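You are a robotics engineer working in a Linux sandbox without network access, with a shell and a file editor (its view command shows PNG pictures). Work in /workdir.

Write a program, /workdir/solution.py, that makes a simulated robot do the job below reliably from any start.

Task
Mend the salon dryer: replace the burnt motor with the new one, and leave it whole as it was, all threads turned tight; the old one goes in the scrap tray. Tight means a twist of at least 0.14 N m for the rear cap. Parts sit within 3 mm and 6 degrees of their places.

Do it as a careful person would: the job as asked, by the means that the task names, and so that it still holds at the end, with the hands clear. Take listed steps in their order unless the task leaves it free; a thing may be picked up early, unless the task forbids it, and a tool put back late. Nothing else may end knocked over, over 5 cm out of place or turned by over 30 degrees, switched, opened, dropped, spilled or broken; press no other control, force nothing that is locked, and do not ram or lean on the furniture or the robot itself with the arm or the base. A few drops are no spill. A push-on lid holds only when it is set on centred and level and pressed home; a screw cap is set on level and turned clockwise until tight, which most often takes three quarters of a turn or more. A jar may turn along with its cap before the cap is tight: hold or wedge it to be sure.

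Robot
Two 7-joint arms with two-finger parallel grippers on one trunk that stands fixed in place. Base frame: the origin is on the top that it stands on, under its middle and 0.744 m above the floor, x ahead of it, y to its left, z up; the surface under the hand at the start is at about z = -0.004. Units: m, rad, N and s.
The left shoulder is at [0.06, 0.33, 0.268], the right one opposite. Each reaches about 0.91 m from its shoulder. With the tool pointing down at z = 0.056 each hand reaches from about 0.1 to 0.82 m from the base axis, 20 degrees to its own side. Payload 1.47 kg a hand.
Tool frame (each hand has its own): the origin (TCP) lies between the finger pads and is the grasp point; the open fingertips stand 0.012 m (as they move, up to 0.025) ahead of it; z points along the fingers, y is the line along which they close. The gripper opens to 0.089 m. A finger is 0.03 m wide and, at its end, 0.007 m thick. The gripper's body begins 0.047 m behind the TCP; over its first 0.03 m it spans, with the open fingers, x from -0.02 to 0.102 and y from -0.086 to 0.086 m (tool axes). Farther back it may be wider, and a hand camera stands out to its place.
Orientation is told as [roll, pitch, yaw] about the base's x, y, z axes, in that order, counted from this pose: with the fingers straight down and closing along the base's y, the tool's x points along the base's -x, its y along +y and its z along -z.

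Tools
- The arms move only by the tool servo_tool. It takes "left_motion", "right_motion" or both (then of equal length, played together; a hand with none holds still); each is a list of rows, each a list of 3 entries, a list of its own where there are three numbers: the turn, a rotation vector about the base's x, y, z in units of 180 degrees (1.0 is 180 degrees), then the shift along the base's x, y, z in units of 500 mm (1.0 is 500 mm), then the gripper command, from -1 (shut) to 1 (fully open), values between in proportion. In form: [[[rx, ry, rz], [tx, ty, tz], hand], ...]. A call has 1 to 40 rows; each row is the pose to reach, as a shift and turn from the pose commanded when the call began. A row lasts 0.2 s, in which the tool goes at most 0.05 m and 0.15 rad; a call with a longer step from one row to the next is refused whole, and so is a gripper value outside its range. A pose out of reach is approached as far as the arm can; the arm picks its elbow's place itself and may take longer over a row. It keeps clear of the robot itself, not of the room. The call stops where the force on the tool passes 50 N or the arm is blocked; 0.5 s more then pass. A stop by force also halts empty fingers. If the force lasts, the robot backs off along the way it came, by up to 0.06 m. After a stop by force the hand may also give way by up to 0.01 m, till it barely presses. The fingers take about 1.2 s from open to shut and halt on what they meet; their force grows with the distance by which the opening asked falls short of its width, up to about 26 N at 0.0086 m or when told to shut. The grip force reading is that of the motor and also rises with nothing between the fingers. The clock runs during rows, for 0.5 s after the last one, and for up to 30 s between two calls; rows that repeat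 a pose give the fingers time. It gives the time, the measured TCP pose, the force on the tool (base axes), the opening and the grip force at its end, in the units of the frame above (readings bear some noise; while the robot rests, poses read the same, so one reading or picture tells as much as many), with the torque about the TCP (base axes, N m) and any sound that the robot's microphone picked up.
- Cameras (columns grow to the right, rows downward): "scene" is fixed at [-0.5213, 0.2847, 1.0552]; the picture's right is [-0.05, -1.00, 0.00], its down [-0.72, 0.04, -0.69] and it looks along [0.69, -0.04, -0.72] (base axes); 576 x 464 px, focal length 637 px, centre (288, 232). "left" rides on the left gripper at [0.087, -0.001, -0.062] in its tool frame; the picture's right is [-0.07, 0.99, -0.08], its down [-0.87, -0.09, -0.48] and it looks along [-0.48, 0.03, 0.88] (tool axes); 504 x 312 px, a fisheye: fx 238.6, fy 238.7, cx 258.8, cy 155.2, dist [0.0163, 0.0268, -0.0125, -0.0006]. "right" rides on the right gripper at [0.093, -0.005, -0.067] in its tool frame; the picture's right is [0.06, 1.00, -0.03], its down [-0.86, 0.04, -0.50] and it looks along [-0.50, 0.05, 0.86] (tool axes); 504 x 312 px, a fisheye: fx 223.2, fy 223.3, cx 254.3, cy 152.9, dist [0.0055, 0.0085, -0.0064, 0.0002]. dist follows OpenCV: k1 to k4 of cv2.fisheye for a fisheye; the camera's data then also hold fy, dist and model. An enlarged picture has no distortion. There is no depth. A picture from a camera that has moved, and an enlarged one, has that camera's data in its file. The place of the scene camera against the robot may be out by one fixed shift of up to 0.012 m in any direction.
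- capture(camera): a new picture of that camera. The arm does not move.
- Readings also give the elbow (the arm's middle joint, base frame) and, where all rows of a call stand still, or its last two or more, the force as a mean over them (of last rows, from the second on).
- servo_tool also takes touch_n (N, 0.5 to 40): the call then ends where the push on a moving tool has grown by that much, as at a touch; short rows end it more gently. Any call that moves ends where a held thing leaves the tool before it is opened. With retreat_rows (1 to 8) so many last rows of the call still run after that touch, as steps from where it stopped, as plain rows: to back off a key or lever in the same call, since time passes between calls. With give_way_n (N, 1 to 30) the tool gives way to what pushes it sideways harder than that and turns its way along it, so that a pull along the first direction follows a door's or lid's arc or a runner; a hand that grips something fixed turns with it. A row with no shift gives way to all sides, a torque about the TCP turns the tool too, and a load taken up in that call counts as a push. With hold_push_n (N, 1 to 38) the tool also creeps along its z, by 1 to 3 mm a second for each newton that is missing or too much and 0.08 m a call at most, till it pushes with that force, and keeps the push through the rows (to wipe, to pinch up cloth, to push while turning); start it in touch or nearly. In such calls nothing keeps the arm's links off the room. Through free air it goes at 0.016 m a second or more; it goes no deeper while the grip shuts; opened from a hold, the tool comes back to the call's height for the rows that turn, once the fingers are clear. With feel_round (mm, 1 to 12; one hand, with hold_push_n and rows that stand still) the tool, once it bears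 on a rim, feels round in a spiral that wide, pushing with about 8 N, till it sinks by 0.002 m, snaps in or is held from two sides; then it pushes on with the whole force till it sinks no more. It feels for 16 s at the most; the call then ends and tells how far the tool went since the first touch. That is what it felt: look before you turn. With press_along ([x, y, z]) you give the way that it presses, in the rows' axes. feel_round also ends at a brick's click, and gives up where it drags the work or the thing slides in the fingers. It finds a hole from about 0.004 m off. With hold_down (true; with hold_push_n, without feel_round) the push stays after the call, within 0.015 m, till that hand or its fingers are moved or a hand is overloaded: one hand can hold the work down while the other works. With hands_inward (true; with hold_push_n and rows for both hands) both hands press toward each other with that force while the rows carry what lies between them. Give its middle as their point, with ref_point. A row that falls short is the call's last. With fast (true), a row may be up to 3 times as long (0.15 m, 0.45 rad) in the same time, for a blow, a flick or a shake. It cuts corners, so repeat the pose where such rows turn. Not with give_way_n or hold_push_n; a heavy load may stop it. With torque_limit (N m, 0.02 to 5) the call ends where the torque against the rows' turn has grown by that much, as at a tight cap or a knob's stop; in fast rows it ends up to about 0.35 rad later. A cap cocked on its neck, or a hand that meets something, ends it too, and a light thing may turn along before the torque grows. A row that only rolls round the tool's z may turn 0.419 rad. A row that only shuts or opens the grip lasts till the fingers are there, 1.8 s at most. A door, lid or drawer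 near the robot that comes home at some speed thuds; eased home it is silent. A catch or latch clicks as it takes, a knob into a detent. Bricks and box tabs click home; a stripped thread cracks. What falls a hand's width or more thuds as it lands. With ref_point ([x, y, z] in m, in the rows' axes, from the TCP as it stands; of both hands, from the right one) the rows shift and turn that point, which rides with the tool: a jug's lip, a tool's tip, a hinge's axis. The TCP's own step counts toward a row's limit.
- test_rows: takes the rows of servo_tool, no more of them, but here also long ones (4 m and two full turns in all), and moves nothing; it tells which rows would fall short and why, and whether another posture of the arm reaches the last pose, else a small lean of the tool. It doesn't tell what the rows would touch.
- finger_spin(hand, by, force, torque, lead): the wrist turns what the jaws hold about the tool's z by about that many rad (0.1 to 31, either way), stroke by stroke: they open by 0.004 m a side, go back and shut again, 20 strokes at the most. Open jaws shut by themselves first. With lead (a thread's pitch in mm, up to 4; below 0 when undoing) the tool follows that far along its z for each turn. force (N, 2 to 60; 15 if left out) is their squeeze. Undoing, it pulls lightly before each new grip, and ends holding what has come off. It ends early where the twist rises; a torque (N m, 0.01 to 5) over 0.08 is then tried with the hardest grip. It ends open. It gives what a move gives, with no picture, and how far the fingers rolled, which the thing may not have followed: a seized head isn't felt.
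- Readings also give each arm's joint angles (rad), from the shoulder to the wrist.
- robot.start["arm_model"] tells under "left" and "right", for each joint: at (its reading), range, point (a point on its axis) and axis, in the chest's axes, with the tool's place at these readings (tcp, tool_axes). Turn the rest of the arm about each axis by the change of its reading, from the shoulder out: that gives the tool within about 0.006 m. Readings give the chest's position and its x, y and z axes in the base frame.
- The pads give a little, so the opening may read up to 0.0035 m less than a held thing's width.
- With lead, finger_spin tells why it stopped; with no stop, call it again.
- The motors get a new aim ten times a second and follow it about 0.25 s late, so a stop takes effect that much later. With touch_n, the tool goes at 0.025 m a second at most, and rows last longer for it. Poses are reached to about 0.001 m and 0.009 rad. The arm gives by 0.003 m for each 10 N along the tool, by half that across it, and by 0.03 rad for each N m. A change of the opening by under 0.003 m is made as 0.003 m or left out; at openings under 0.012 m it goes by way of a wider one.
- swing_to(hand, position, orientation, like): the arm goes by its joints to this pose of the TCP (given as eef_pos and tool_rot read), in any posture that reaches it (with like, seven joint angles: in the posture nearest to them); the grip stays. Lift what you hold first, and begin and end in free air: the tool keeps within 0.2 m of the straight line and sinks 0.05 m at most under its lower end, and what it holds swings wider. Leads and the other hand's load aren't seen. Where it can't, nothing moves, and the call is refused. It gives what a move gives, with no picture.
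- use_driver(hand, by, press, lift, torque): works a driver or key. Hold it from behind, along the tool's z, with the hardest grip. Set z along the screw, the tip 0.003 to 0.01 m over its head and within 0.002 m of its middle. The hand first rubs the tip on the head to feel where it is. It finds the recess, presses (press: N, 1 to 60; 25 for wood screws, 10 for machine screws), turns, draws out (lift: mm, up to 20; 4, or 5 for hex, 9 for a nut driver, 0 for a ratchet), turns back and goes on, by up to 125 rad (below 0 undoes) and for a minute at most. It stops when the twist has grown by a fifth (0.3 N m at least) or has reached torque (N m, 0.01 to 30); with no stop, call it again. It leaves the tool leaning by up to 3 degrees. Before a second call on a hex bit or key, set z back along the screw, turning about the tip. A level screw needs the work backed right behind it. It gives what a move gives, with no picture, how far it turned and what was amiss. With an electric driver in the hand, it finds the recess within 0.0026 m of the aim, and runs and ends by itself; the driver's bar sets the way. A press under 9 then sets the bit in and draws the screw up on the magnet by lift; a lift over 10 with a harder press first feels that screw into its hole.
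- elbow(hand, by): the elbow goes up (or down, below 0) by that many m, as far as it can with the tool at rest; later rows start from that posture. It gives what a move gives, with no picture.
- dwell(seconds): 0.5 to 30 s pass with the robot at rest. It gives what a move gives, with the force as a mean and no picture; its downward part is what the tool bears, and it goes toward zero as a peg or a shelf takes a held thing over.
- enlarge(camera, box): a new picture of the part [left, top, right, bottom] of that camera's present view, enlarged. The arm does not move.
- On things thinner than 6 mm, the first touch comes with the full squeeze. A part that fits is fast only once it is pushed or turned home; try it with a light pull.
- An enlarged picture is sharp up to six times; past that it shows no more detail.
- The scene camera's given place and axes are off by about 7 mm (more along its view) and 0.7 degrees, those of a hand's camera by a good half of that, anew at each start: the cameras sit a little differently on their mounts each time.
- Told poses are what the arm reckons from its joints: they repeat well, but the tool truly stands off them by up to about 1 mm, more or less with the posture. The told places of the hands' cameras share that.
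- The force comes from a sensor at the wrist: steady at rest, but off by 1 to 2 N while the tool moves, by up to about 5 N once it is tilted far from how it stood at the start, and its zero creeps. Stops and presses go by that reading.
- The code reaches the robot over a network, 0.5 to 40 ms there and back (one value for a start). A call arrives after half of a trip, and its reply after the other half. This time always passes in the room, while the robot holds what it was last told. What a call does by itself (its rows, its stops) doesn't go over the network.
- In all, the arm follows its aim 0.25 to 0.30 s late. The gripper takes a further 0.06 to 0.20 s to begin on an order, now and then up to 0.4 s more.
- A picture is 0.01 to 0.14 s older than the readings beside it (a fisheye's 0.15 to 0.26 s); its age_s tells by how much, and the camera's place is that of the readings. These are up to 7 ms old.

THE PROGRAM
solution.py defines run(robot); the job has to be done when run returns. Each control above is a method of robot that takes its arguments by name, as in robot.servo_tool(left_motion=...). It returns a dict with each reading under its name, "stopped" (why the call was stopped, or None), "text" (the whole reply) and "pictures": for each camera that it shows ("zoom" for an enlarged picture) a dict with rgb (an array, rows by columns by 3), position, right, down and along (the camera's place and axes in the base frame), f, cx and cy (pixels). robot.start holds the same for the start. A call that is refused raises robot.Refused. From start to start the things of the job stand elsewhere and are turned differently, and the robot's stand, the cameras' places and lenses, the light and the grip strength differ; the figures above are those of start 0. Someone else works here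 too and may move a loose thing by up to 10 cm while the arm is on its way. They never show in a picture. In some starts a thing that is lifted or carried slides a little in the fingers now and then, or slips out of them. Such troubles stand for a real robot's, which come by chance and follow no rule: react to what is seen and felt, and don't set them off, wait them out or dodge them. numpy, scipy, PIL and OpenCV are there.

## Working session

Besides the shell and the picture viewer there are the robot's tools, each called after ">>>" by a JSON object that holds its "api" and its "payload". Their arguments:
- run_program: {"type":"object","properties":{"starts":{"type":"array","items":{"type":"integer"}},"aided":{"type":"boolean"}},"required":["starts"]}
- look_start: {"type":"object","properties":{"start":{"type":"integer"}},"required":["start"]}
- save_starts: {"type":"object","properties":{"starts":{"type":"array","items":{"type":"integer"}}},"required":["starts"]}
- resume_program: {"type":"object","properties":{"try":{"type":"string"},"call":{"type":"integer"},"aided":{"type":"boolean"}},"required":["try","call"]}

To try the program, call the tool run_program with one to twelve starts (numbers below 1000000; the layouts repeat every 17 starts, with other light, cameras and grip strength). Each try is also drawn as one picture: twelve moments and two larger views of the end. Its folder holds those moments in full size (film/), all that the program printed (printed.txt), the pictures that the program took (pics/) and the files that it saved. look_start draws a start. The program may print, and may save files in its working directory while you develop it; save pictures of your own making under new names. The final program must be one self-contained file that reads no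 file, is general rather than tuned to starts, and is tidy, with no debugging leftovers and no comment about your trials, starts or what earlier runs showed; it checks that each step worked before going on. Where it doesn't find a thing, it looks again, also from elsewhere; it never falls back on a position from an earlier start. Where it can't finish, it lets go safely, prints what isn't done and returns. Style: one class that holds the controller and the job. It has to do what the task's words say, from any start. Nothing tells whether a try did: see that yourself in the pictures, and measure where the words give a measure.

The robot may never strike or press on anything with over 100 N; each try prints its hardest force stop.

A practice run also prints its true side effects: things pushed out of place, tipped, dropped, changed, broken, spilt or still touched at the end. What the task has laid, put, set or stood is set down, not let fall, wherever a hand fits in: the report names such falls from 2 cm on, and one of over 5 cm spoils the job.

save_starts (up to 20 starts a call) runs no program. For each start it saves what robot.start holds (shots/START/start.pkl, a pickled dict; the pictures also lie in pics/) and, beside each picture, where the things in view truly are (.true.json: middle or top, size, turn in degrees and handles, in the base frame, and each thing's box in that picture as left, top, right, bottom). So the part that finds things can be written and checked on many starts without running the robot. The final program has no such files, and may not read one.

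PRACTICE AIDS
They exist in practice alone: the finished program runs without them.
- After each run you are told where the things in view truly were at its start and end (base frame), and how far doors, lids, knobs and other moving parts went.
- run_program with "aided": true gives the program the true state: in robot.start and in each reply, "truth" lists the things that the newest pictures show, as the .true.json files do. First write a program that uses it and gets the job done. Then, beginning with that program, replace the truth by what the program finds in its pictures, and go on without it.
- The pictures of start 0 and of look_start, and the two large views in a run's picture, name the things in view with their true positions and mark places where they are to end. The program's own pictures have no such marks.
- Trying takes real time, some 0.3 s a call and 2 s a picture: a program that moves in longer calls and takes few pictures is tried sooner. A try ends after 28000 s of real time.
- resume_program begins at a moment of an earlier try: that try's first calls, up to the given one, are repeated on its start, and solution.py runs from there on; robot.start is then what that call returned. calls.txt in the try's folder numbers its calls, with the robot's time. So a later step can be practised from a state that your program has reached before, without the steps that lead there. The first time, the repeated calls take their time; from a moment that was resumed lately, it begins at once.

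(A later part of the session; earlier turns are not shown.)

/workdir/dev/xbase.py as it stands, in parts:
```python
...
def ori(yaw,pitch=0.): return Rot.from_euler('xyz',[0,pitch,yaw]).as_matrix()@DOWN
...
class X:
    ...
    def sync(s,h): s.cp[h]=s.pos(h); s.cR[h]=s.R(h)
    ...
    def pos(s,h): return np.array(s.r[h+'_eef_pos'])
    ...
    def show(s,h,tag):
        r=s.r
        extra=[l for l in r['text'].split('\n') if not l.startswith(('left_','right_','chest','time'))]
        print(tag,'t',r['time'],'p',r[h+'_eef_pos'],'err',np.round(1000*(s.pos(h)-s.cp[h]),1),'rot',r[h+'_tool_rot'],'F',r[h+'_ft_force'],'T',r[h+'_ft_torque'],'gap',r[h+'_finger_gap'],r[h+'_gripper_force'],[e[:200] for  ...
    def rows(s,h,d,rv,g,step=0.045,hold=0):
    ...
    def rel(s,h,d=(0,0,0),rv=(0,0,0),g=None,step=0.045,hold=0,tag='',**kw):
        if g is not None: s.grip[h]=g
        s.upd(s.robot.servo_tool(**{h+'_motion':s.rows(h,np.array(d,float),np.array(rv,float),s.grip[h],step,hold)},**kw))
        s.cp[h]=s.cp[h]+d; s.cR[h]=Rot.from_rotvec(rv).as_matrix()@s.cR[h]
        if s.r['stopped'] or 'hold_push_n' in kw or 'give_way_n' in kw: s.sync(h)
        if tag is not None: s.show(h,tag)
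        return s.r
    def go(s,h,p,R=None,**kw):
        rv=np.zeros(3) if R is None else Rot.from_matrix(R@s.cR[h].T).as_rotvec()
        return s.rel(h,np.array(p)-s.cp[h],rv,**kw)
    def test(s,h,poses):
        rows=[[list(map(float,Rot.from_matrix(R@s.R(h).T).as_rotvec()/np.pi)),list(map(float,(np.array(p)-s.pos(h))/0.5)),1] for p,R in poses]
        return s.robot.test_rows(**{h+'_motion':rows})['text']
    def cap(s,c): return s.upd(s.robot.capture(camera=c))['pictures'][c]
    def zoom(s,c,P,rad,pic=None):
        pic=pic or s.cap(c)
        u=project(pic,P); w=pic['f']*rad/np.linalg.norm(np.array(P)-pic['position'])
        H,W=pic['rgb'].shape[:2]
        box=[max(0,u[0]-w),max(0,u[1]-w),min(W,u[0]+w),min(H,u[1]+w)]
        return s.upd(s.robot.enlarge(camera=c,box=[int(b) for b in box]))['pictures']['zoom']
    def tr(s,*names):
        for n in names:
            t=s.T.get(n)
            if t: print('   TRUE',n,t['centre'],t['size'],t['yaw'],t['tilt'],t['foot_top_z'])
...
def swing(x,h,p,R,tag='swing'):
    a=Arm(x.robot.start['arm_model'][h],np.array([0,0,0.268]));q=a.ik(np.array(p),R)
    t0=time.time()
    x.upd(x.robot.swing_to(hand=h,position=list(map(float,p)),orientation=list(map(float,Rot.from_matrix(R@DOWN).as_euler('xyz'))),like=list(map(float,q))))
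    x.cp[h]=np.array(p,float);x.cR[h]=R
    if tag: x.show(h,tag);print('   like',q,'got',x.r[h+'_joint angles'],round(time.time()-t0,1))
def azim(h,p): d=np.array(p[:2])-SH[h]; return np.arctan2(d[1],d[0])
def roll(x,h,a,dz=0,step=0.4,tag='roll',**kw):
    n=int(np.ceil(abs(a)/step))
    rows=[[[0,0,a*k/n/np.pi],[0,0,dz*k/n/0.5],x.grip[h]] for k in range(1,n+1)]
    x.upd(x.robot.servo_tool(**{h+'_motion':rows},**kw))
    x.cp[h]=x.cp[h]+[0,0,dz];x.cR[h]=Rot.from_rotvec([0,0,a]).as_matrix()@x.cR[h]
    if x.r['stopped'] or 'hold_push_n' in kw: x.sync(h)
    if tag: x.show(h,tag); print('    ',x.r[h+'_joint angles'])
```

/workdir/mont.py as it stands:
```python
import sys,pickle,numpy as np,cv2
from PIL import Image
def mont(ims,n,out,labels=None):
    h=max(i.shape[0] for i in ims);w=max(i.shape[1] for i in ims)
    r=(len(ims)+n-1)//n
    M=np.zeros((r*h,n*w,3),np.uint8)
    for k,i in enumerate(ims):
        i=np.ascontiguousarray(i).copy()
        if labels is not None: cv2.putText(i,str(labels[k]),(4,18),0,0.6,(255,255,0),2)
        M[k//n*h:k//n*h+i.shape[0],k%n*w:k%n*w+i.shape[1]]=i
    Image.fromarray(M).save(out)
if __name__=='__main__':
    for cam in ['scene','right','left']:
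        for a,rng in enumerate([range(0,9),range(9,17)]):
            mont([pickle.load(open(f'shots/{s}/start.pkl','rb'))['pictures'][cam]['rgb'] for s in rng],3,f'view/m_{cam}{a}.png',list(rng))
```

```bash
cd /workdir; for r in $(ls -d runs/*|tail -5); do echo $r; grep -E "^(break|flift|lift)" $r/printed.txt | sed -E 's/ t .* F \[/ [/; s/ gap.*//' | tr '\n' ' '; echo; grep -E "^MP|TRUE (burnt|salon)" $r/printed.txt | cut -c1-120; done
```

```text
runs/010_start2
break [-1.7, -0.6, 0.4] T [0.03, -0.06, -0.25] break [-2.4, -1.9, 0.1] T [-0.06, 0.0, -0.25] lift [-0.9, -0.1, -0.9] T [0.14, -0.04, 0.0] flift [-0.5, 0.0, -0.4] T [0.01, -0.07, 0.01] flift [-0.7, 0.1, -0.1] T [-0.02, -0.1, 0.01] flift [-0.4, -0.1, 0.0] T [0.02, -0.04, 0.01] flift [-0.3, 0.2, -0.3] T [-0.02, -0.03, 0.0] flift [-0.3, 0.0, -0.3] T [0.01, -0.03, 0.0] 
runs/010_start3
break [-1.1, 0.0, 0.4] T [0.02, 0.0, -0.01] break [-0.9, -0.1, 0.1] T [0.02, -0.06, -0.02] lift [-0.2, 0.4, -0.4] T [-0.05, -0.02, 0.0] flift [-0.1, 0.0, -2.7] T [0.01, -0.04, 0.0] flift [-0.5, 0.1, -3.0] T [0.01, -0.06, 0.0] flift [0.0, 0.2, -2.8] T [-0.02, 0.0, -0.01] flift [-0.4, 0.0, -3.0] T [0.01, -0.05, -0.01] flift [-0.3, -0.2, 0.0] T [0.03, -0.04, 0.0] 
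   TRUE burnt motor [0.356, 0.145, 0.092] [0.04, 0.04, 0.043] -128.0 0 [0.071, 0.114]
   TRUE salon dryer [0.309, 0.085, 0.048] [0.214, 0.061, 0.101] -128.0 0 [-0.003, 0.099]
MP [-0.9, -0.2, -2.9] 1 [-0.004, 0.101] [0.072, 0.115] 0.0357 None
MP [-1.4, -1.0, -4.0] 1 [-0.003, 0.103] [0.075, 0.118] 0.0357 None
MP [-0.6, -1.0, -3.1] 2 [-0.001, 0.107] [0.078, 0.122] 0.0357 None
MP [-1.3, -0.6, -3.5] 2 [0.0, 0.109] [0.081, 0.124] 0.0357 None
MP [-0.5, -0.7, -4.1] 3 [0.002, 0.113] [0.085, 0.128] 0.0357 None
MP [-1.2, -0.6, -3.4] 3 [0.005, 0.116] [0.088, 0.132] 0.0357 None
MP [-0.6, 0.1, -4.2] 4 [0.003, 0.12] [0.091, 0.135] 0.0357 None
MP [-0.7, 0.0, -4.0] 4 [0.006, 0.122] [0.094, 0.138] 0.0357 None
MP [-0.4, -0.1, -4.6] 4 [0.008, 0.125] [0.097, 0.141] 0.0357 None
MP [-0.7, -0.1, -4.0] 4 [0.011, 0.128] [0.1, 0.144] 0.0357 None
MP [-0.6, -0.3, -3.8] 4 [0.014, 0.131] [0.103, 0.147] 0.0357 None
MP [-0.4, -0.1, -3.9] 5 [0.016, 0.135] [0.106, 0.15] 0.0357 None
runs/010_start5
break [-0.4, 0.5, 0.4] T [0.21, 0.01, -0.02] break [-0.5, 0.9, 0.0] T [0.18, 0.02, 0.0] lift [-0.1, 0.0, -0.2] T [-0.01, -0.01, 0.0] flift [0.2, -0.2, -1.9] T [0.02, 0.01, 0.0] flift [0.1, 0.1, -2.2] T [-0.03, 0.0, 0.02] flift [0.1, -0.1, -1.9] T [-0.02, 0.01, 0.02] flift [0.2, -0.1, -1.6] T [0.0, 0.02, 0.0] flift [0.1, 0.0, -0.2] T [-0.01, 0.03, -0.01] 
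   TRUE burnt motor [0.292, 0.141, 0.099] [0.042, 0.042, 0.045] -130.0 0 [0.077, 0.122]
   TRUE salon dryer [0.24, 0.079, 0.053] [0.225, 0.064, 0.106] -130.0 0 [-0.001, 0.107]
MP [-0.4, -0.3, -3.2] 1 [-0.002, 0.108] [0.079, 0.124] 0.0372 None
MP [-0.6, -0.8, -3.7] 1 [-0.002, 0.109] [0.082, 0.127] 0.0372 None
MP [-1.1, -0.7, -3.5] 1 [-0.003, 0.109] [0.085, 0.13] 0.0372 None
MP [-1.0, -1.5, -3.7] 1 [-0.001, 0.109] [0.088, 0.133] 0.0372 None
MP [-0.8, -1.6, -3.7] 1 [-0.002, 0.109] [0.091, 0.136] 0.0372 None
MP [-0.5, -1.0, -3.9] 1 [-0.003, 0.109] [0.094, 0.139] 0.0372 None
MP [-0.4, -0.9, -3.5] 1 [-0.003, 0.109] [0.097, 0.142] 0.0372 None
MP [0.5, 0.2, -3.0] 1 [-0.002, 0.108] [0.101, 0.146] 0.0372 None
MP [0.6, -0.1, -1.3] 0 [-0.001, 0.107] [0.104, 0.149] 0.0372 None
MP [0.0, -0.1, -1.1] 0 [-0.001, 0.107] [0.106, 0.151] 0.0372 None
MP [0.2, -0.1, -0.9] 0 [-0.001, 0.107] [0.11, 0.155] 0.0372 None
MP [0.3, 0.1, -1.2] 0 [-0.001, 0.107] [0.113, 0.158] 0.0372 None
runs/010_start6
break [-1.1, 0.5, 0.2] T [0.07, 0.01, -0.24] break [-1.2, 0.9, -0.3] T [0.01, -0.04, -0.23] lift [0.1, -0.2, -0.3] T [0.04, 0.02, 0.0] flift [0.1, -0.6, -1.6] T [0.08, 0.0, 0.0] flift [0.4, -0.5, -1.4] T [0.05, 0.05, 0.0] flift [0.1, -0.2, -2.0] T [0.03, 0.01, -0.01] flift [0.0, -0.8, -1.5] T [0.12, 0.01, 0.0] flift [0.5, -0.1, -0.9] T [0.02, 0.08, 0.0] 
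   TRUE burnt motor [0.323, 0.16, 0.09] [0.04, 0.04, 0.043] -129.0 0 [0.069, 0.112]
   TRUE salon dryer [0.275, 0.1, 0.046] [0.216, 0.061, 0.102] -129.0 0 [-0.006, 0.097]
MP [0.0, -0.2, -2.6] 1 [-0.006, 0.099] [0.07, 0.113] 0.0356 None
MP [-0.6, -1.2, -3.8] 2 [-0.007, 0.102] [0.073, 0.116] 0.0356 None
MP [-1.4, -1.6, -3.6] 2 [-0.004, 0.106] [0.077, 0.12] 0.0356 None
MP [-0.7, -1.1, -3.4] 2 [-0.003, 0.109] [0.08, 0.123] 0.0356 None
MP [-1.3, -1.0, -3.2] 3 [-0.001, 0.112] [0.084, 0.127] 0.0356 None
MP [-0.7, -1.4, -3.6] 3 [0.001, 0.115] [0.087, 0.13] 0.0356 None
MP [-0.2, -0.3, -4.1] 4 [0.0, 0.117] [0.089, 0.132] 0.0356 None
MP [0.3, -0.3, -3.9] 4 [0.004, 0.121] [0.092, 0.136] 0.0356 None
MP [0.0, -0.5, -4.2] 4 [0.006, 0.123] [0.095, 0.139] 0.0356 None
MP [-0.2, -0.5, -3.8] 4 [0.009, 0.126] [0.098, 0.141] 0.0356 None
MP [0.1, -0.5, -4.0] 4 [0.012, 0.13] [0.101, 0.145] 0.0356 None
MP [-0.1, -0.5, -4.0] 4 [0.014, 0.132] [0.104, 0.147] 0.0356 None
runs/010_start9
break [-1.5, -0.2, 0.4] T [0.0, -0.01, -0.25] break [-2.3, -1.1, 0.5] T [-0.03, 0.06, -0.25] lift [-1.1, 0.5, -0.1] T [0.08, 0.06, -0.02] flift [-0.1, -0.1, 0.1] T [0.01, -0.02, -0.01] flift [0.0, 0.0, 0.0] T [-0.01, 0.0, -0.01] flift [-0.1, 0.1, -0.2] T [-0.02, -0.01, -0.01] flift [-0.1, 0.1, -0.1] T [-0.01, -0.02, -0.01] flift [0.1, 0.0, -0.1] T [0.0, 0.02, -0.01] 
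```

```bash
cd /workdir/dev; cat > x1.py <<'E'
def run(robot):
    x=X(robot);h='left';x.grip[h]=-1
    for k in range(14):
        roll(x,h,-0.3,0.0015,step=0.1,tag=None); print('MP',x.r['left_ft_force'],x.r['left_ft_torque'],x.T['salon dryer']['tilt'],x.T['salon dryer']['foot_top_z'],x.T['burnt motor']['foot_top_z'],x.T['burnt motor']['yaw'],x.r['stopped'])
E
cat xbase.py x1.py > ../solution.py; sed -n 39,43p ../runs/010_start3/calls.txt
```

```text
39 80.1 s servo_tool
40 81.5 s servo_tool
41 83.1 s servo_tool
42 84.2 s servo_tool
43 85.4 s servo_tool
```

>>> {"api": "resume_program", "payload": {"try": "010_start3", "call": 41, "aided": true}}

```text
start 3: the program crashed; ended at 84 s after 1 calls; force stops 0; side effects: hd burnt is still touched; picture: runs/011_start3/film.png
truly, at the start (base frame, m): new motor middle [0.226, 0.195, 0.014], turned 29.0 degrees; lint filter middle [0.356, 0.145, 0.109], turned -128.0 degrees; rear cap middle [0.356, 0.145, 0.108], turned -10.0 degrees; scrap top [0.274, 0.311, -0.003], turned -120.0 degrees; leaflet middle [0.514, -0.002, 0.131], turned -139.0 degrees; salon dryer middle [0.309, 0.085, 0.048], turned -128.0 degrees; scrap tray middle [0.274, 0.311, 0.005], turned -120.0 degrees
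truly, at the end (base frame, m): new motor middle [0.226, 0.195, 0.014], turned 29.0 degrees; lint filter middle [0.42, 0.519, 0.003], turned -128.0 degrees; rear cap middle [0.42, 0.419, 0.01], turned -134.0 degrees; burnt motor middle [0.356, 0.145, 0.093], turned -146.0 degrees; scrap top [0.274, 0.311, -0.003], turned -120.0 degrees; salon dryer middle [0.308, 0.085, 0.048], turned -129.0 degrees; leaflet middle [0.514, -0.002, 0.131], turned -139.0 degrees; scrap tray middle [0.274, 0.311, 0.005], turned -120.0 degrees
Traceback (most recent call last):
  File "solution.py", line 107, in run
    roll(x,h,-0.3,0.0015,step=0.1,tag=None); print('MP',x.r['left_ft_force'],x.r['left_ft_torque'],x.T['salon dryer']['tilt'],x.T['salon dryer']['foot_top_z'],x.T['burnt motor']['foot_top_z'],x.T['burnt motor']['yaw'],x.r['stopped'])
                                                                                                                                                               ~~~^^^^^^^^^^^^^^^
KeyError: 'burnt motor'
```

```bash
cd /workdir/dev; sed -i "s/x.grip\[h\]=-1$/x.grip[h]=-1;x.cap(h)/" x1.py; cat xbase.py x1.py > ../solution.py
```

```text
(no output)
```

>>> {"api": "resume_program", "payload": {"try": "010_start3", "call": 41, "aided": true}}

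```text
start 3: the program ran to its end; ended at 99 s after 15 calls; force stops 0; side effects: hd burnt is still touched; picture: runs/012_start3/film.png
truly, at the start (base frame, m): new motor middle [0.226, 0.195, 0.014], turned 29.0 degrees; lint filter middle [0.356, 0.145, 0.109], turned -128.0 degrees; rear cap middle [0.356, 0.145, 0.108], turned -10.0 degrees; scrap top [0.274, 0.311, -0.003], turned -120.0 degrees; leaflet middle [0.514, -0.002, 0.131], turned -139.0 degrees; salon dryer middle [0.309, 0.085, 0.048], turned -128.0 degrees; scrap tray middle [0.274, 0.311, 0.005], turned -120.0 degrees
truly, at the end (base frame, m): new motor middle [0.226, 0.195, 0.014], turned 29.0 degrees; lint filter middle [0.42, 0.519, 0.003], turned -128.0 degrees; rear cap middle [0.42, 0.419, 0.01], turned -134.0 degrees; burnt motor middle [0.356, 0.145, 0.112], turned -9.0 degrees; scrap top [0.274, 0.311, -0.003], turned -120.0 degrees; salon dryer middle [0.308, 0.085, 0.048], turned -129.0 degrees; leaflet middle [0.514, -0.002, 0.131], turned -139.0 degrees; scrap tray middle [0.274, 0.311, 0.005], turned -120.0 degrees
MP [0.2, 0.1, -1.5] [-0.07, -0.03, 0.03] 0 [-0.003, 0.099] [0.071, 0.114] -145.0 None
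MP [0.3, -0.4, -1.5] [0.0, -0.02, 0.03] 0 [-0.003, 0.099] [0.073, 0.116] -163.0 None
MP [0.2, 0.0, -2.9] [-0.04, -0.04, 0.04] 0 [-0.003, 0.099] [0.074, 0.117] -180.0 None
MP [0.1, -0.2, -2.6] [-0.01, -0.03, 0.03] 0 [-0.003, 0.099] [0.075, 0.119] 163.0 None
MP [-0.3, 0.3, -2.5] [-0.05, -0.03, 0.0] 0 [-0.003, 0.099] [0.077, 0.12] 146.0 None
MP [-0.2, -0.3, -2.6] [0.02, -0.11, 0.01] 0 [-0.003, 0.099] [0.078, 0.122] 128.0 None
MP [-0.1, -0.2, -2.8] [-0.02, -0.06, 0.05] 0 [-0.003, 0.099] [0.08, 0.123] 111.0 None
MP [0.3, 0.3, -3.0] [-0.04, -0.01, 0.03] 0 [-0.003, 0.099] [0.082, 0.125] 94.0 None
MP [-0.1, 0.0, -3.0] [0.01, -0.03, 0.03] 0 [-0.003, 0.099] [0.083, 0.126] 77.0 None
MP [-0.1, 0.2, -2.5] [0.01, -0.04, 0.01] 0 [-0.003, 0.099] [0.085, 0.128] 60.0 None
MP [-0.1, 0.3, -2.7] [-0.06, -0.07, 0.06] 0 [-0.003, 0.099] [0.086, 0.129] 42.0 None
MP [0.0, -0.6, -3.0] [0.02, -0.06, 0.05] 0 [-0.003, 0.099] [0.087, 0.13] 25.0 None
MP [-0.6, 0.0, -2.4] [-0.04, -0.04, 0.0] 0 [-0.003, 0.099] [0.089, 0.132] 8.0 None
MP [-0.2, 0.3, -2.2] [0.0, -0.07, 0.03] 0 [-0.003, 0.099] [0.091, 0.134] -9.0 None
```

```bash
cd /workdir/dev; cat > x1.py <<'E'
def run(robot):
    x=X(robot);h='left';x.grip[h]=-1;x.cap(h);x.cap('scene')
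    c=np.array(x.T['burnt motor']['centre']);a=np.radians(x.T['salon dryer']['yaw']);u=np.array([np.cos(a),np.sin(a),0])
    print(x.r['left_tool_rot'],x.r['left_joint angles'])
    x.rel(h,g=0.3,tag=None);roll(x,h,0.0001+a-x.r['left_tool_rot'][2])
    x.rel('right',g=-0.8)
    lean=Rot.from_rotvec(np.cross([0,0,1],u)*0.4).as_matrix()
    R=lean@ori(a-0.7)
    tip=np.array([*(c+0.062*u)[:2],0.07]);p=tip-R[:,2]*0.025
    swing(x,'right',p-R[:,2]*0.12+0.04*u,R)
    print(x.test('right',[(p+[0,0,0.02],R),(p-[0,0,0.01],R)]))
    x.go('right',p+[0,0,0.03],tag='near')
    x.go('right',p-[0,0,0.02],touch_n=3,tag='touch')
    x.rel('right',hold=8,hold_push_n=12,hold_down=True,press_along=[0,0,-1],tag='hold');x.tr('salon dryer')
    x.zoom('scene',tip+[0,0,0.05],0.15);x.cap('right')
    x.rel(h,g=-1,tag='grip')
    for k in range(6):
        x.rel(h,(0,0,0.006),tag=None,hold=2); print('MP',x.r['left_ft_force'],x.r['right_ft_force'],x.T['salon dryer']['tilt'],x.T['salon dryer']['foot_top_z'],x.T['burnt motor']['foot_top_z'],x.r['left_finger_gap'],x.r['stopped'])
    t=np.array(x.T['scrap tray']['centre'])
    x.rel(h,(0,0,0.02),tag=None)
    swing(x,h,[t[0],t[1],0.17],ori(azim(h,t)+np.pi))
    x.go(h,[t[0],t[1],0.07],tag=None)
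    x.go(h,[t[0],t[1],0.0],touch_n=3,tag='touch');x.rel(h,g=0.4,tag=None);x.go(h,[t[0],t[1],0.18],tag=None)
    x.sync('right');x.rel('right',(0,0,0.03),tag='rel');x.rel('right',-R[:,2]*0.1+0.04*u,tag='rel')
    swing(x,'right',[0.24,-0.12,0.45],ori(0.0))
    swing(x,h,[c[0],c[1],0.18],ori(azim(h,c)+np.pi+1.5))
    x.zoom(h,c,0.04);x.zoom('scene',c,0.04)
    x.rel(h,-x.cR[h][:,0]*0.06,tag=None);x.zoom(h,c,0.04)
    m=np.array(x.T['new motor']['centre']);top=x.T['new motor']['foot_top_z'][1]
    swing(x,h,[m[0],m[1],0.18],ori(azim(h,m)+np.pi-0.6))
    x.go(h,[m[0],m[1],top+0.05],tag=None);x.zoom(h,m,0.04);x.tr('new motor')
    m=np.array(x.T['new motor']['centre'])
    x.go(h,[m[0],m[1],top+0.009],touch_n=5,tag=None);x.rel(h,g=-1,tag='grip')
    x.go(h,[m[0],m[1],0.18],tag='up')
    swing(x,h,[c[0],c[1],0.18],ori(azim(h,c)+np.pi+1.5));x.tr('new motor','salon dryer')
    x.go(h,[c[0],c[1],0.157],tag='hover');x.zoom(h,c+[0,0,0.03],0.045);x.tr('new motor','salon dryer')
    print(' '*1600)
E
cat xbase.py x1.py > ../solution.py; cat > ../zooms.py <<'E'
import glob,sys
from mont import *
run=sorted(glob.glob('runs/*'))[-1] if sys.argv[1]=='last' else glob.glob(f'runs/{sys.argv[1]}')[0]
f=sorted(glob.glob(run+'/pics/*zoom.png'))
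f=eval('f'+sys.argv[2]) if len(sys.argv)>2 else f
sc=float(sys.argv[3]) if len(sys.argv)>3 else .7
mont([cv2.resize(np.array(Image.open(x).convert('RGB')),None,fx=sc,fy=sc,interpolation=cv2.INTER_AREA) for x in f],min(len(f),int(3.2/sc)),'view/a.png',[x[-12:-9] for x in f])
E
```

```text
(no output)
```

>>> {"api": "resume_program", "payload": {"try": "010_start3", "call": 41, "aided": true}}

```text
start 3: the program ran to its end; ended at 139 s after 48 calls; force stops 0; side effects: hd motor is still touched; picture: runs/013_start3/film.png
truly, at the start (base frame, m): new motor middle [0.226, 0.195, 0.014], turned 29.0 degrees; lint filter middle [0.356, 0.145, 0.109], turned -128.0 degrees; rear cap middle [0.356, 0.145, 0.108], turned -10.0 degrees; scrap top [0.274, 0.311, -0.003], turned -120.0 degrees; leaflet middle [0.514, -0.002, 0.131], turned -139.0 degrees; salon dryer middle [0.309, 0.085, 0.048], turned -128.0 degrees; scrap tray middle [0.274, 0.311, 0.005], turned -120.0 degrees
truly, at the end (base frame, m): new motor middle [0.356, 0.144, 0.127], turned 157.0 degrees; lint filter middle [0.42, 0.519, 0.003], turned -128.0 degrees; rear cap middle [0.42, 0.419, 0.01], turned -134.0 degrees; burnt motor middle [0.274, 0.311, 0.018], turned 174.0 degrees; scrap top [0.274, 0.311, -0.003], turned -120.0 degrees; salon dryer middle [0.309, 0.086, 0.048], turned -129.0 degrees; leaflet middle [0.514, -0.002, 0.131], turned -139.0 degrees; scrap tray middle [0.274, 0.311, 0.005], turned -120.0 degrees
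 p [0.2266, 0.195, 0.1807] err [0.6 0.  0.7] rot [-0.002, 0.0, 1.857] F [-0.4, 0.1, -1.1] T [-0.02, -0.06, -0.02] gap 0.0352 23.8 []
swing t 138.3 p [0.3567, 0.1442, 0.1803] err [ 0.7 -0.8  0.3] rot [-0.002, 0.0, -2.199] F [-0.7, -0.2, -1.3] T [0.03, -0.11, -0.02] gap 0.0352 23.5 []
   like [ 0.5586 -0.3509  0.      2.537   0.      0.9555  1.5   ] got [0.564, -0.347, -0.005, 2.532, -0.002, 0.958, 1.504] 3.5
   TRUE new motor [0.356, 0.144, 0.15] [0.04, 0.04, 0.043] 157.0 0 [0.129, 0.171]
   TRUE salon dryer [0.309, 0.086, 0.048] [0.214, 0.061, 0.101] -129.0 0 [-0.003, 0.099]
hover t 139.0 p [0.3569, 0.1446, 0.1573] err [ 0.9 -0.4  0.3] rot [0.0, 0.0, -2.201] F [-0.6, -0.1, -1.0] T [0.0, -0.09, 0.0] gap 0.0352 24.4 []
   TRUE new motor [0.356, 0.144, 0.127] [0.04, 0.04, 0.043] 157.0 0 [0.105, 0.148]
   TRUE salon dryer [0.309, 0.086, 0.048] [0.214, 0.061, 0.101] -129.0 0 [-0.003, 0.099]
```

```bash
cd /workdir; cat $(ls -d runs/*|tail -1)/printed.txt | sed 's/  */ /g' | cut -c1-260; python3 zooms.py last
```

```text
[0.0, -0.002, -2.197] [0.552, -0.243, 0.005, 2.623, 0.005, 0.761, 1.497]
roll t 85.2 p [0.3562, 0.1455, 0.1238] err [0. 0. 0.] rot [0.0, -0.002, -2.232] F [-0.4, 0.1, -0.2] T [-0.02, -0.06, 0.0] gap 0.0575 0.0 []
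 [0.555, -0.243, 0.002, 2.623, 0.003, 0.761, 1.463]
 t 87.2 p [0.2397, -0.1201, 0.4497] err [ 0. 0. -0.1] rot [-0.002, -0.002, -0.002] F [-0.1, 0.0, -0.2] T [0.0, 0.0, 0.0] gap 0.0097 0.0 []
swing t 91.5 p [0.2581, 0.0198, 0.2034] err [-0.3 -0.3 -0.2] rot [-0.265, 0.305, -2.972] F [0.1, -0.7, -0.1] T [0.09, 0.01, 0.04] gap 0.0097 0.1 []
 like [ 1.0724 -0.4443 0. 2.688 -0.1322 0.5067 0.9679] got [1.035, -0.447, 0.04, 2.691, -0.101, 0.504, 0.944] 2.8
every row is in reach
near t 92.7 p [0.3119, 0.0888, 0.1222] err [ 0.1 0.3 -0.8] rot [-0.265, 0.304, -2.971] F [-0.6, -0.3, -0.4] T [0.02, -0.05, 0.0] gap 0.0097 0.1 []
touch t 94.7 p [0.3117, 0.0879, 0.0968] err [0. 0. 0.] rot [-0.266, 0.302, -2.972] F [-0.3, -0.7, 0.3] T [0.08, 0.0, 0.01] gap 0.0092 0.1 ["stopped in row 2 (right hand): the force on the tool changed by as much as was asked; the commanded pose now lies on the
hold t 97.0 p [0.3113, 0.0888, 0.0965] err [0. 0. 0.] rot [-0.265, 0.304, -2.971] F [-2.1, -5.4, 10.6] T [-0.1, 0.12, 0.05] gap 0.0097 0.3 []
 TRUE salon dryer [0.309, 0.086, 0.048] [0.214, 0.061, 0.101] -128.0 0 [-0.003, 0.099]
grip t 99.2 p [0.3566, 0.1454, 0.1235] err [ 0.4 -0.1 -0.3] rot [0.002, -0.002, -2.232] F [-0.6, 0.4, 2.3] T [-0.04, -0.05, 0.01] gap 0.0357 23.3 []
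MP [-0.2, -0.3, -4.6] [-2.3, -6.2, 12.4] 0 [-0.003, 0.099] [0.074, 0.117] 0.0357 None
MP [-0.4, 0.6, -4.7] [-2.5, -6.3, 12.3] 0 [-0.003, 0.099] [0.082, 0.125] 0.0357 None
MP [-0.7, 0.1, -4.6] [-2.5, -6.2, 12.2] 0 [-0.003, 0.099] [0.088, 0.131] 0.0357 None
MP [-0.6, -0.6, -1.2] [-2.3, -6.3, 12.4] 0 [-0.003, 0.099] [0.095, 0.138] 0.0357 None
MP [-0.7, 0.2, -0.6] [-2.3, -6.2, 12.1] 0 [-0.003, 0.099] [0.101, 0.143] 0.0357 None
MP [-0.1, 0.0, -1.4] [-2.5, -6.0, 12.3] 0 [-0.003, 0.099] [0.106, 0.149] 0.0357 None
swing t 109.4 p [0.2738, 0.3109, 0.1695] err [-0.2 -0.1 -0.5] rot [-0.002, 0.0, 3.058] F [-0.5, -0.3, -1.3] T [0.04, -0.07, -0.01] gap 0.0357 24.3 []
 like [ 0.0883 -0.9421 -0. 2.9246 0.0001 1.1592 -0.0003] got [0.087, -0.942, 0.003, 2.927, 0.0, 1.159, 0.005] 3.0
touch t 112.3 p [0.2739, 0.3111, 0.0498] err [0. 0. 0.] rot [-0.002, 0.0, 3.056] F [-0.8, -0.1, 0.2] T [0.01, -0.06, 0.0] gap 0.0357 24.1 ["stopped in row 1 (left hand): the force on the tool changed by as much as was asked; the commanded pose now lies on the 
rel t 115.6 p [0.3117, 0.0881, 0.1203] err [ 0.4 -0.9 -6.2] rot [-0.265, 0.303, -2.971] F [0.1, -0.9, -0.3] T [0.12, 0.0, 0.03] gap 0.0097 0.1 []
rel t 116.9 p [0.2628, 0.026, 0.2127] err [ 0.1 -0.8 -5.9] rot [-0.267, 0.305, -2.972] F [0.2, -0.6, -0.3] T [0.1, 0.02, 0.02] gap 0.0097 0.0 []
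swing t 121.2 p [0.2399, -0.1199, 0.4501] err [-0.1 0.1 0.1] rot [-0.002, 0.0, -0.003] F [0.1, 0.2, -0.3] T [-0.02, 0.01, -0.01] gap 0.0097 0.1 []
 like [ 0.8621 -0.5734 -0. 1.9123 -0.0001 1.8029 -2.2793] got [0.892, -0.571, -0.016, 1.909, -0.01, 1.805, -2.262] 2.8
swing t 123.6 p [0.3555, 0.1452, 0.1792] err [-0.5 0.2 -0.8] rot [0.0, -0.001, -2.203] F [-0.6, 0.0, -0.5] T [0.0, -0.08, 0.0] gap 0.0623 0.0 []
 like [ 0.5586 -0.3509 0. 2.537 0. 0.9555 1.5 ] got [0.565, -0.351, -0.007, 2.539, -0.002, 0.955, 1.499] 1.6
swing t 127.9 p [0.2264, 0.1948, 0.1798] err [ 0.4 -0.2 -0.2] rot [0.003, 0.001, 1.855] F [-0.6, 0.0, -0.2] T [0.0, -0.1, 0.0] gap 0.0623 0.1 []
 like [ 0.6824 -0.9566 -0. 2.9014 0.0001 1.1968 -0.6004] got [0.681, -0.955, -0.003, 2.901, 0.002, 1.194, -0.607] 2.0
 TRUE new motor [0.226, 0.195, 0.014] [0.04, 0.04, 0.043] 29.0 0 [-0.007, 0.036]
grip t 133.7 p [0.2262, 0.1949, 0.0448] err [ 0.2 -0.1 -0.2] rot [-0.002, 0.0, 1.857] F [-0.1, -0.2, -0.1] T [0.04, -0.02, 0.01] gap 0.0352 23.6 []
up t 135.2 p [0.2266, 0.195, 0.1807] err [0.6 0. 0.7] rot [-0.002, 0.0, 1.857] F [-0.4, 0.1, -1.1] T [-0.02, -0.06, -0.02] gap 0.0352 23.8 []
swing t 138.3 p [0.3567, 0.1442, 0.1803] err [ 0.7 -0.8 0.3] rot [-0.002, 0.0, -2.199] F [-0.7, -0.2, -1.3] T [0.03, -0.11, -0.02] gap 0.0352 23.5 []
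 like [ 0.5586 -0.3509 0. 2.537 0. 0.9555 1.5 ] got [0.564, -0.347, -0.005, 2.532, -0.002, 0.958, 1.504] 3.5
 TRUE new motor [0.356, 0.144, 0.15] [0.04, 0.04, 0.043] 157.0 0 [0.129, 0.171]
 TRUE salon dryer [0.309, 0.086, 0.048] [0.214, 0.061, 0.101] -129.0 0 [-0.003, 0.099]
hover t 139.0 p [0.3569, 0.1446, 0.1573] err [ 0.9 -0.4 0.3] rot [0.0, 0.0, -2.201] F [-0.6, -0.1, -1.0] T [0.0, -0.09, 0.0] gap 0.0352 24.4 []
 TRUE new motor [0.356, 0.144, 0.127] [0.04, 0.04, 0.043] 157.0 0 [0.105, 0.148]
 TRUE salon dryer [0.309, 0.086, 0.048] [0.214, 0.061, 0.101] -129.0 0 [-0.003, 0.099]
 
```

View /workdir/view/a.png

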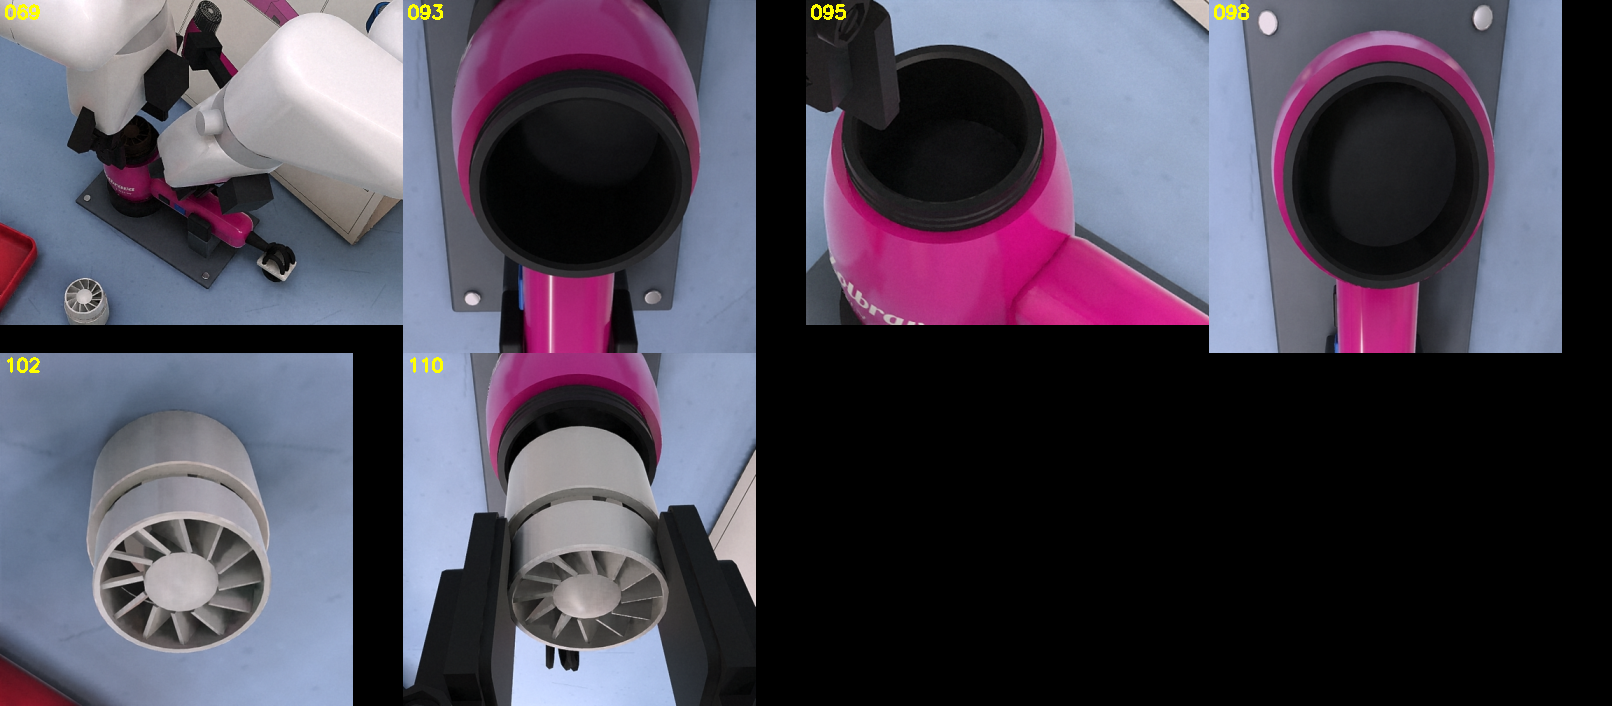

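```bash
cd /workdir/dev; python3 - <<'E'
s=open('xbase.py').read()
s=s.replace("[e[:200] for e in extra if 'joints allow' not in e]","[('TOUCH' if 'changed by as much' in e else e[:200]) for e in extra if 'joints allow' not in e]")
open('xbase.py','w').write(s)
E
cat > x1.py <<'E'
def run(robot):
    x=X(robot);h='left';x.grip[h]=-1;x.cap(h);x.cap('scene')
    c=np.array([0.3563,0.1451]);R=x.cR[h]
    def sh(t): print(t,np.round((x.pos(h)-[*c,0])*1000,1),x.r['left_ft_force'],x.r['left_ft_torque'],(x.r['stopped'] or '')[28:90],[l for l in x.r['text'].split('\n') if 'sound' in l or 'heard' in l])
    for d in [(0.003,0),(0.002,0),(0.0012,0),(-0.003,0),(-0.002,0),(-0.0012,0),(0,0.002),(0,0.0012),(0,-0.002),(0,-0.0012),(0,0)]:
        x.go(h,[*(c+d),0.156],tag=None);sh('at')
        x.go(h,[*(c+d),0.146],touch_n=6,step=0.002,tag=None);sh('   in')
        x.rel(h,(0,0,0.156-x.cp[h][2]),tag=None)
    x.go(h,[*c,0.115],touch_n=15,step=0.003,tag=None);sh('home');x.tr('new motor','salon dryer')
    x.rel(h,hold=8,hold_push_n=15,tag=None);sh('push');x.tr('new motor')
    x.rel(h,g=0.6,tag=None);sh('open');x.rel(h,(0,0,0.06),tag=None);x.sync(h);x.tr('new motor','salon dryer')
    def fetch(n,p,dz):
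        swing(x,h,[*p,0.18],ori(azim(h,p)+np.pi+1.),tag=None);x.cap(h);t=x.T[n]
        x.go(h,[*t['centre'][:2],0.07],tag=None);x.go(h,[*t['centre'][:2],t['foot_top_z'][1]+dz],touch_n=5,tag=None);x.rel(h,g=-1,tag=None);x.rel(h,(0,0,0.15),tag=None)
        swing(x,h,[*c,0.18],R,tag=None)
    fetch('lint filter',[0.42,0.52],0.005)
    x.go(h,[*c,0.145],tag=None);x.tr('lint filter')
    for d in [(0.004,0),(0.003,0),(0.002,0),(0.001,0),(-0.003,0),(-0.002,0),(-0.001,0),(0,0)]:
        x.go(h,[*(c+d),0.143],tag=None);sh('at')
        x.go(h,[*(c+d),0.118],touch_n=7,step=0.003,tag=None);sh('   in');x.tr('lint filter')
        if d[0]: x.rel(h,(0,0,0.143-x.cp[h][2]),tag=None)
    x.rel(h,g=0.7,tag=None);sh('open');x.rel(h,(0,0,0.06),tag=None);x.sync(h);x.tr('lint filter','salon dryer')
    fetch('rear cap',[0.42,0.42],-0.006)
    roll(x,h,1.0,tag=None)
    x.go(h,[*c,0.15],tag=None)
    x.go(h,[*c,0.11],touch_n=5,step=0.003,tag=None);sh('   in');x.tr('rear cap')
    x.rel(h,hold=4,hold_push_n=4,tag=None);sh('push');x.tr('rear cap')
    for k in range(3):
        for i in range(4):
            roll(x,h,-1.2,step=0.14,tag=None,hold_push_n=4,torque_limit=0.12);sh('turn');x.tr('rear cap')
            if x.r['stopped']: break
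        if x.r['stopped']: break
        x.rel(h,g=0.7,tag=None);roll(x,h,4.8,tag=None);x.rel(h,g=-1,tag=None)
    for i in range(14):
        x.rel(h,rv=(0,0,-0.05),hold=3,tag=None);sh('tight');print('     ',x.T['rear cap']['yaw'],x.T['salon dryer']['yaw'],x.r['left_tool_rot'][2])
    print(' '*1600)
E
cat xbase.py x1.py > ../solution.py; tail -2 ../runs/013_start3/calls.txt
```

```text
88 139.0 s capture
89 139.0 s enlarge
```

>>> {"api": "resume_program", "payload": {"try": "013_start3", "call": 89, "aided": true}}

```text
start 3: the program ran to its end; ended at 297 s after 112 calls; force stops 0; side effects: hd cap is still touched; picture: runs/014_start3/film.png
truly, at the start (base frame, m): new motor middle [0.226, 0.195, 0.014], turned 29.0 degrees; lint filter middle [0.356, 0.145, 0.109], turned -128.0 degrees; rear cap middle [0.356, 0.145, 0.108], turned -10.0 degrees; scrap top [0.274, 0.311, -0.003], turned -120.0 degrees; leaflet middle [0.514, -0.002, 0.131], turned -139.0 degrees; salon dryer middle [0.309, 0.085, 0.048], turned -128.0 degrees; scrap tray middle [0.274, 0.311, 0.005], turned -120.0 degrees
truly, at the end (base frame, m): new motor middle [0.357, 0.144, 0.092], turned 155.0 degrees; lint filter middle [0.357, 0.144, 0.109], turned -160.0 degrees; rear cap middle [0.357, 0.144, 0.107], turned 12.0 degrees; burnt motor middle [0.274, 0.311, 0.018], turned 174.0 degrees; scrap top [0.274, 0.311, -0.003], turned -120.0 degrees; salon dryer middle [0.308, 0.085, 0.048], turned -129.0 degrees; leaflet middle [0.514, -0.002, 0.131], turned -139.0 degrees; scrap tray middle [0.274, 0.311, 0.005], turned -120.0 degrees
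0.1, -0.2, -0.9] [-0.02, -0.01, 0.23]  []
      15.0 -129.0 -2.262
tight [  0.4  -0.1 116.1] [-0.5, -0.7, -1.2] [0.05, -0.08, 0.24]  []
      12.0 -129.0 -2.311
tight [  1.5   0.6 116.1] [1.9, 1.5, -0.9] [0.0, -0.03, 0.53]  []
      12.0 -129.0 -2.351
tight [  0.5  -0.6 116.3] [-1.0, -1.0, -0.5] [-0.02, 0.0, 0.4]  []
      12.0 -129.0 -2.409
tight [  1.4   0.  116.3] [1.5, 1.6, -0.6] [0.06, -0.02, 0.38]  []
      12.0 -129.0 -2.454
tight [  1.   -0.1 116.4] [2.3, -1.2, -0.8] [0.04, -0.06, 0.79]  []
      12.0 -129.0 -2.492
tight [  1.2   0.  116.3] [2.8, -0.5, -1.0] [0.01, -0.05, 0.91]  []
      12.0 -129.0 -2.542
tight [  0.9  -0.4 116.3] [0.4, -0.7, -0.9] [-0.05, -0.04, 0.79]  []
      12.0 -129.0 -2.595
tight [  1.9   0.2 116.3] [2.3, 1.0, -0.9] [0.01, -0.05, 0.7]  []
      12.0 -129.0 -2.648
tight [  0.7  -0.7 116.5] [0.0, -0.6, -0.8] [-0.05, -0.06, 0.52]  []
      12.0 -129.0 -2.7
```

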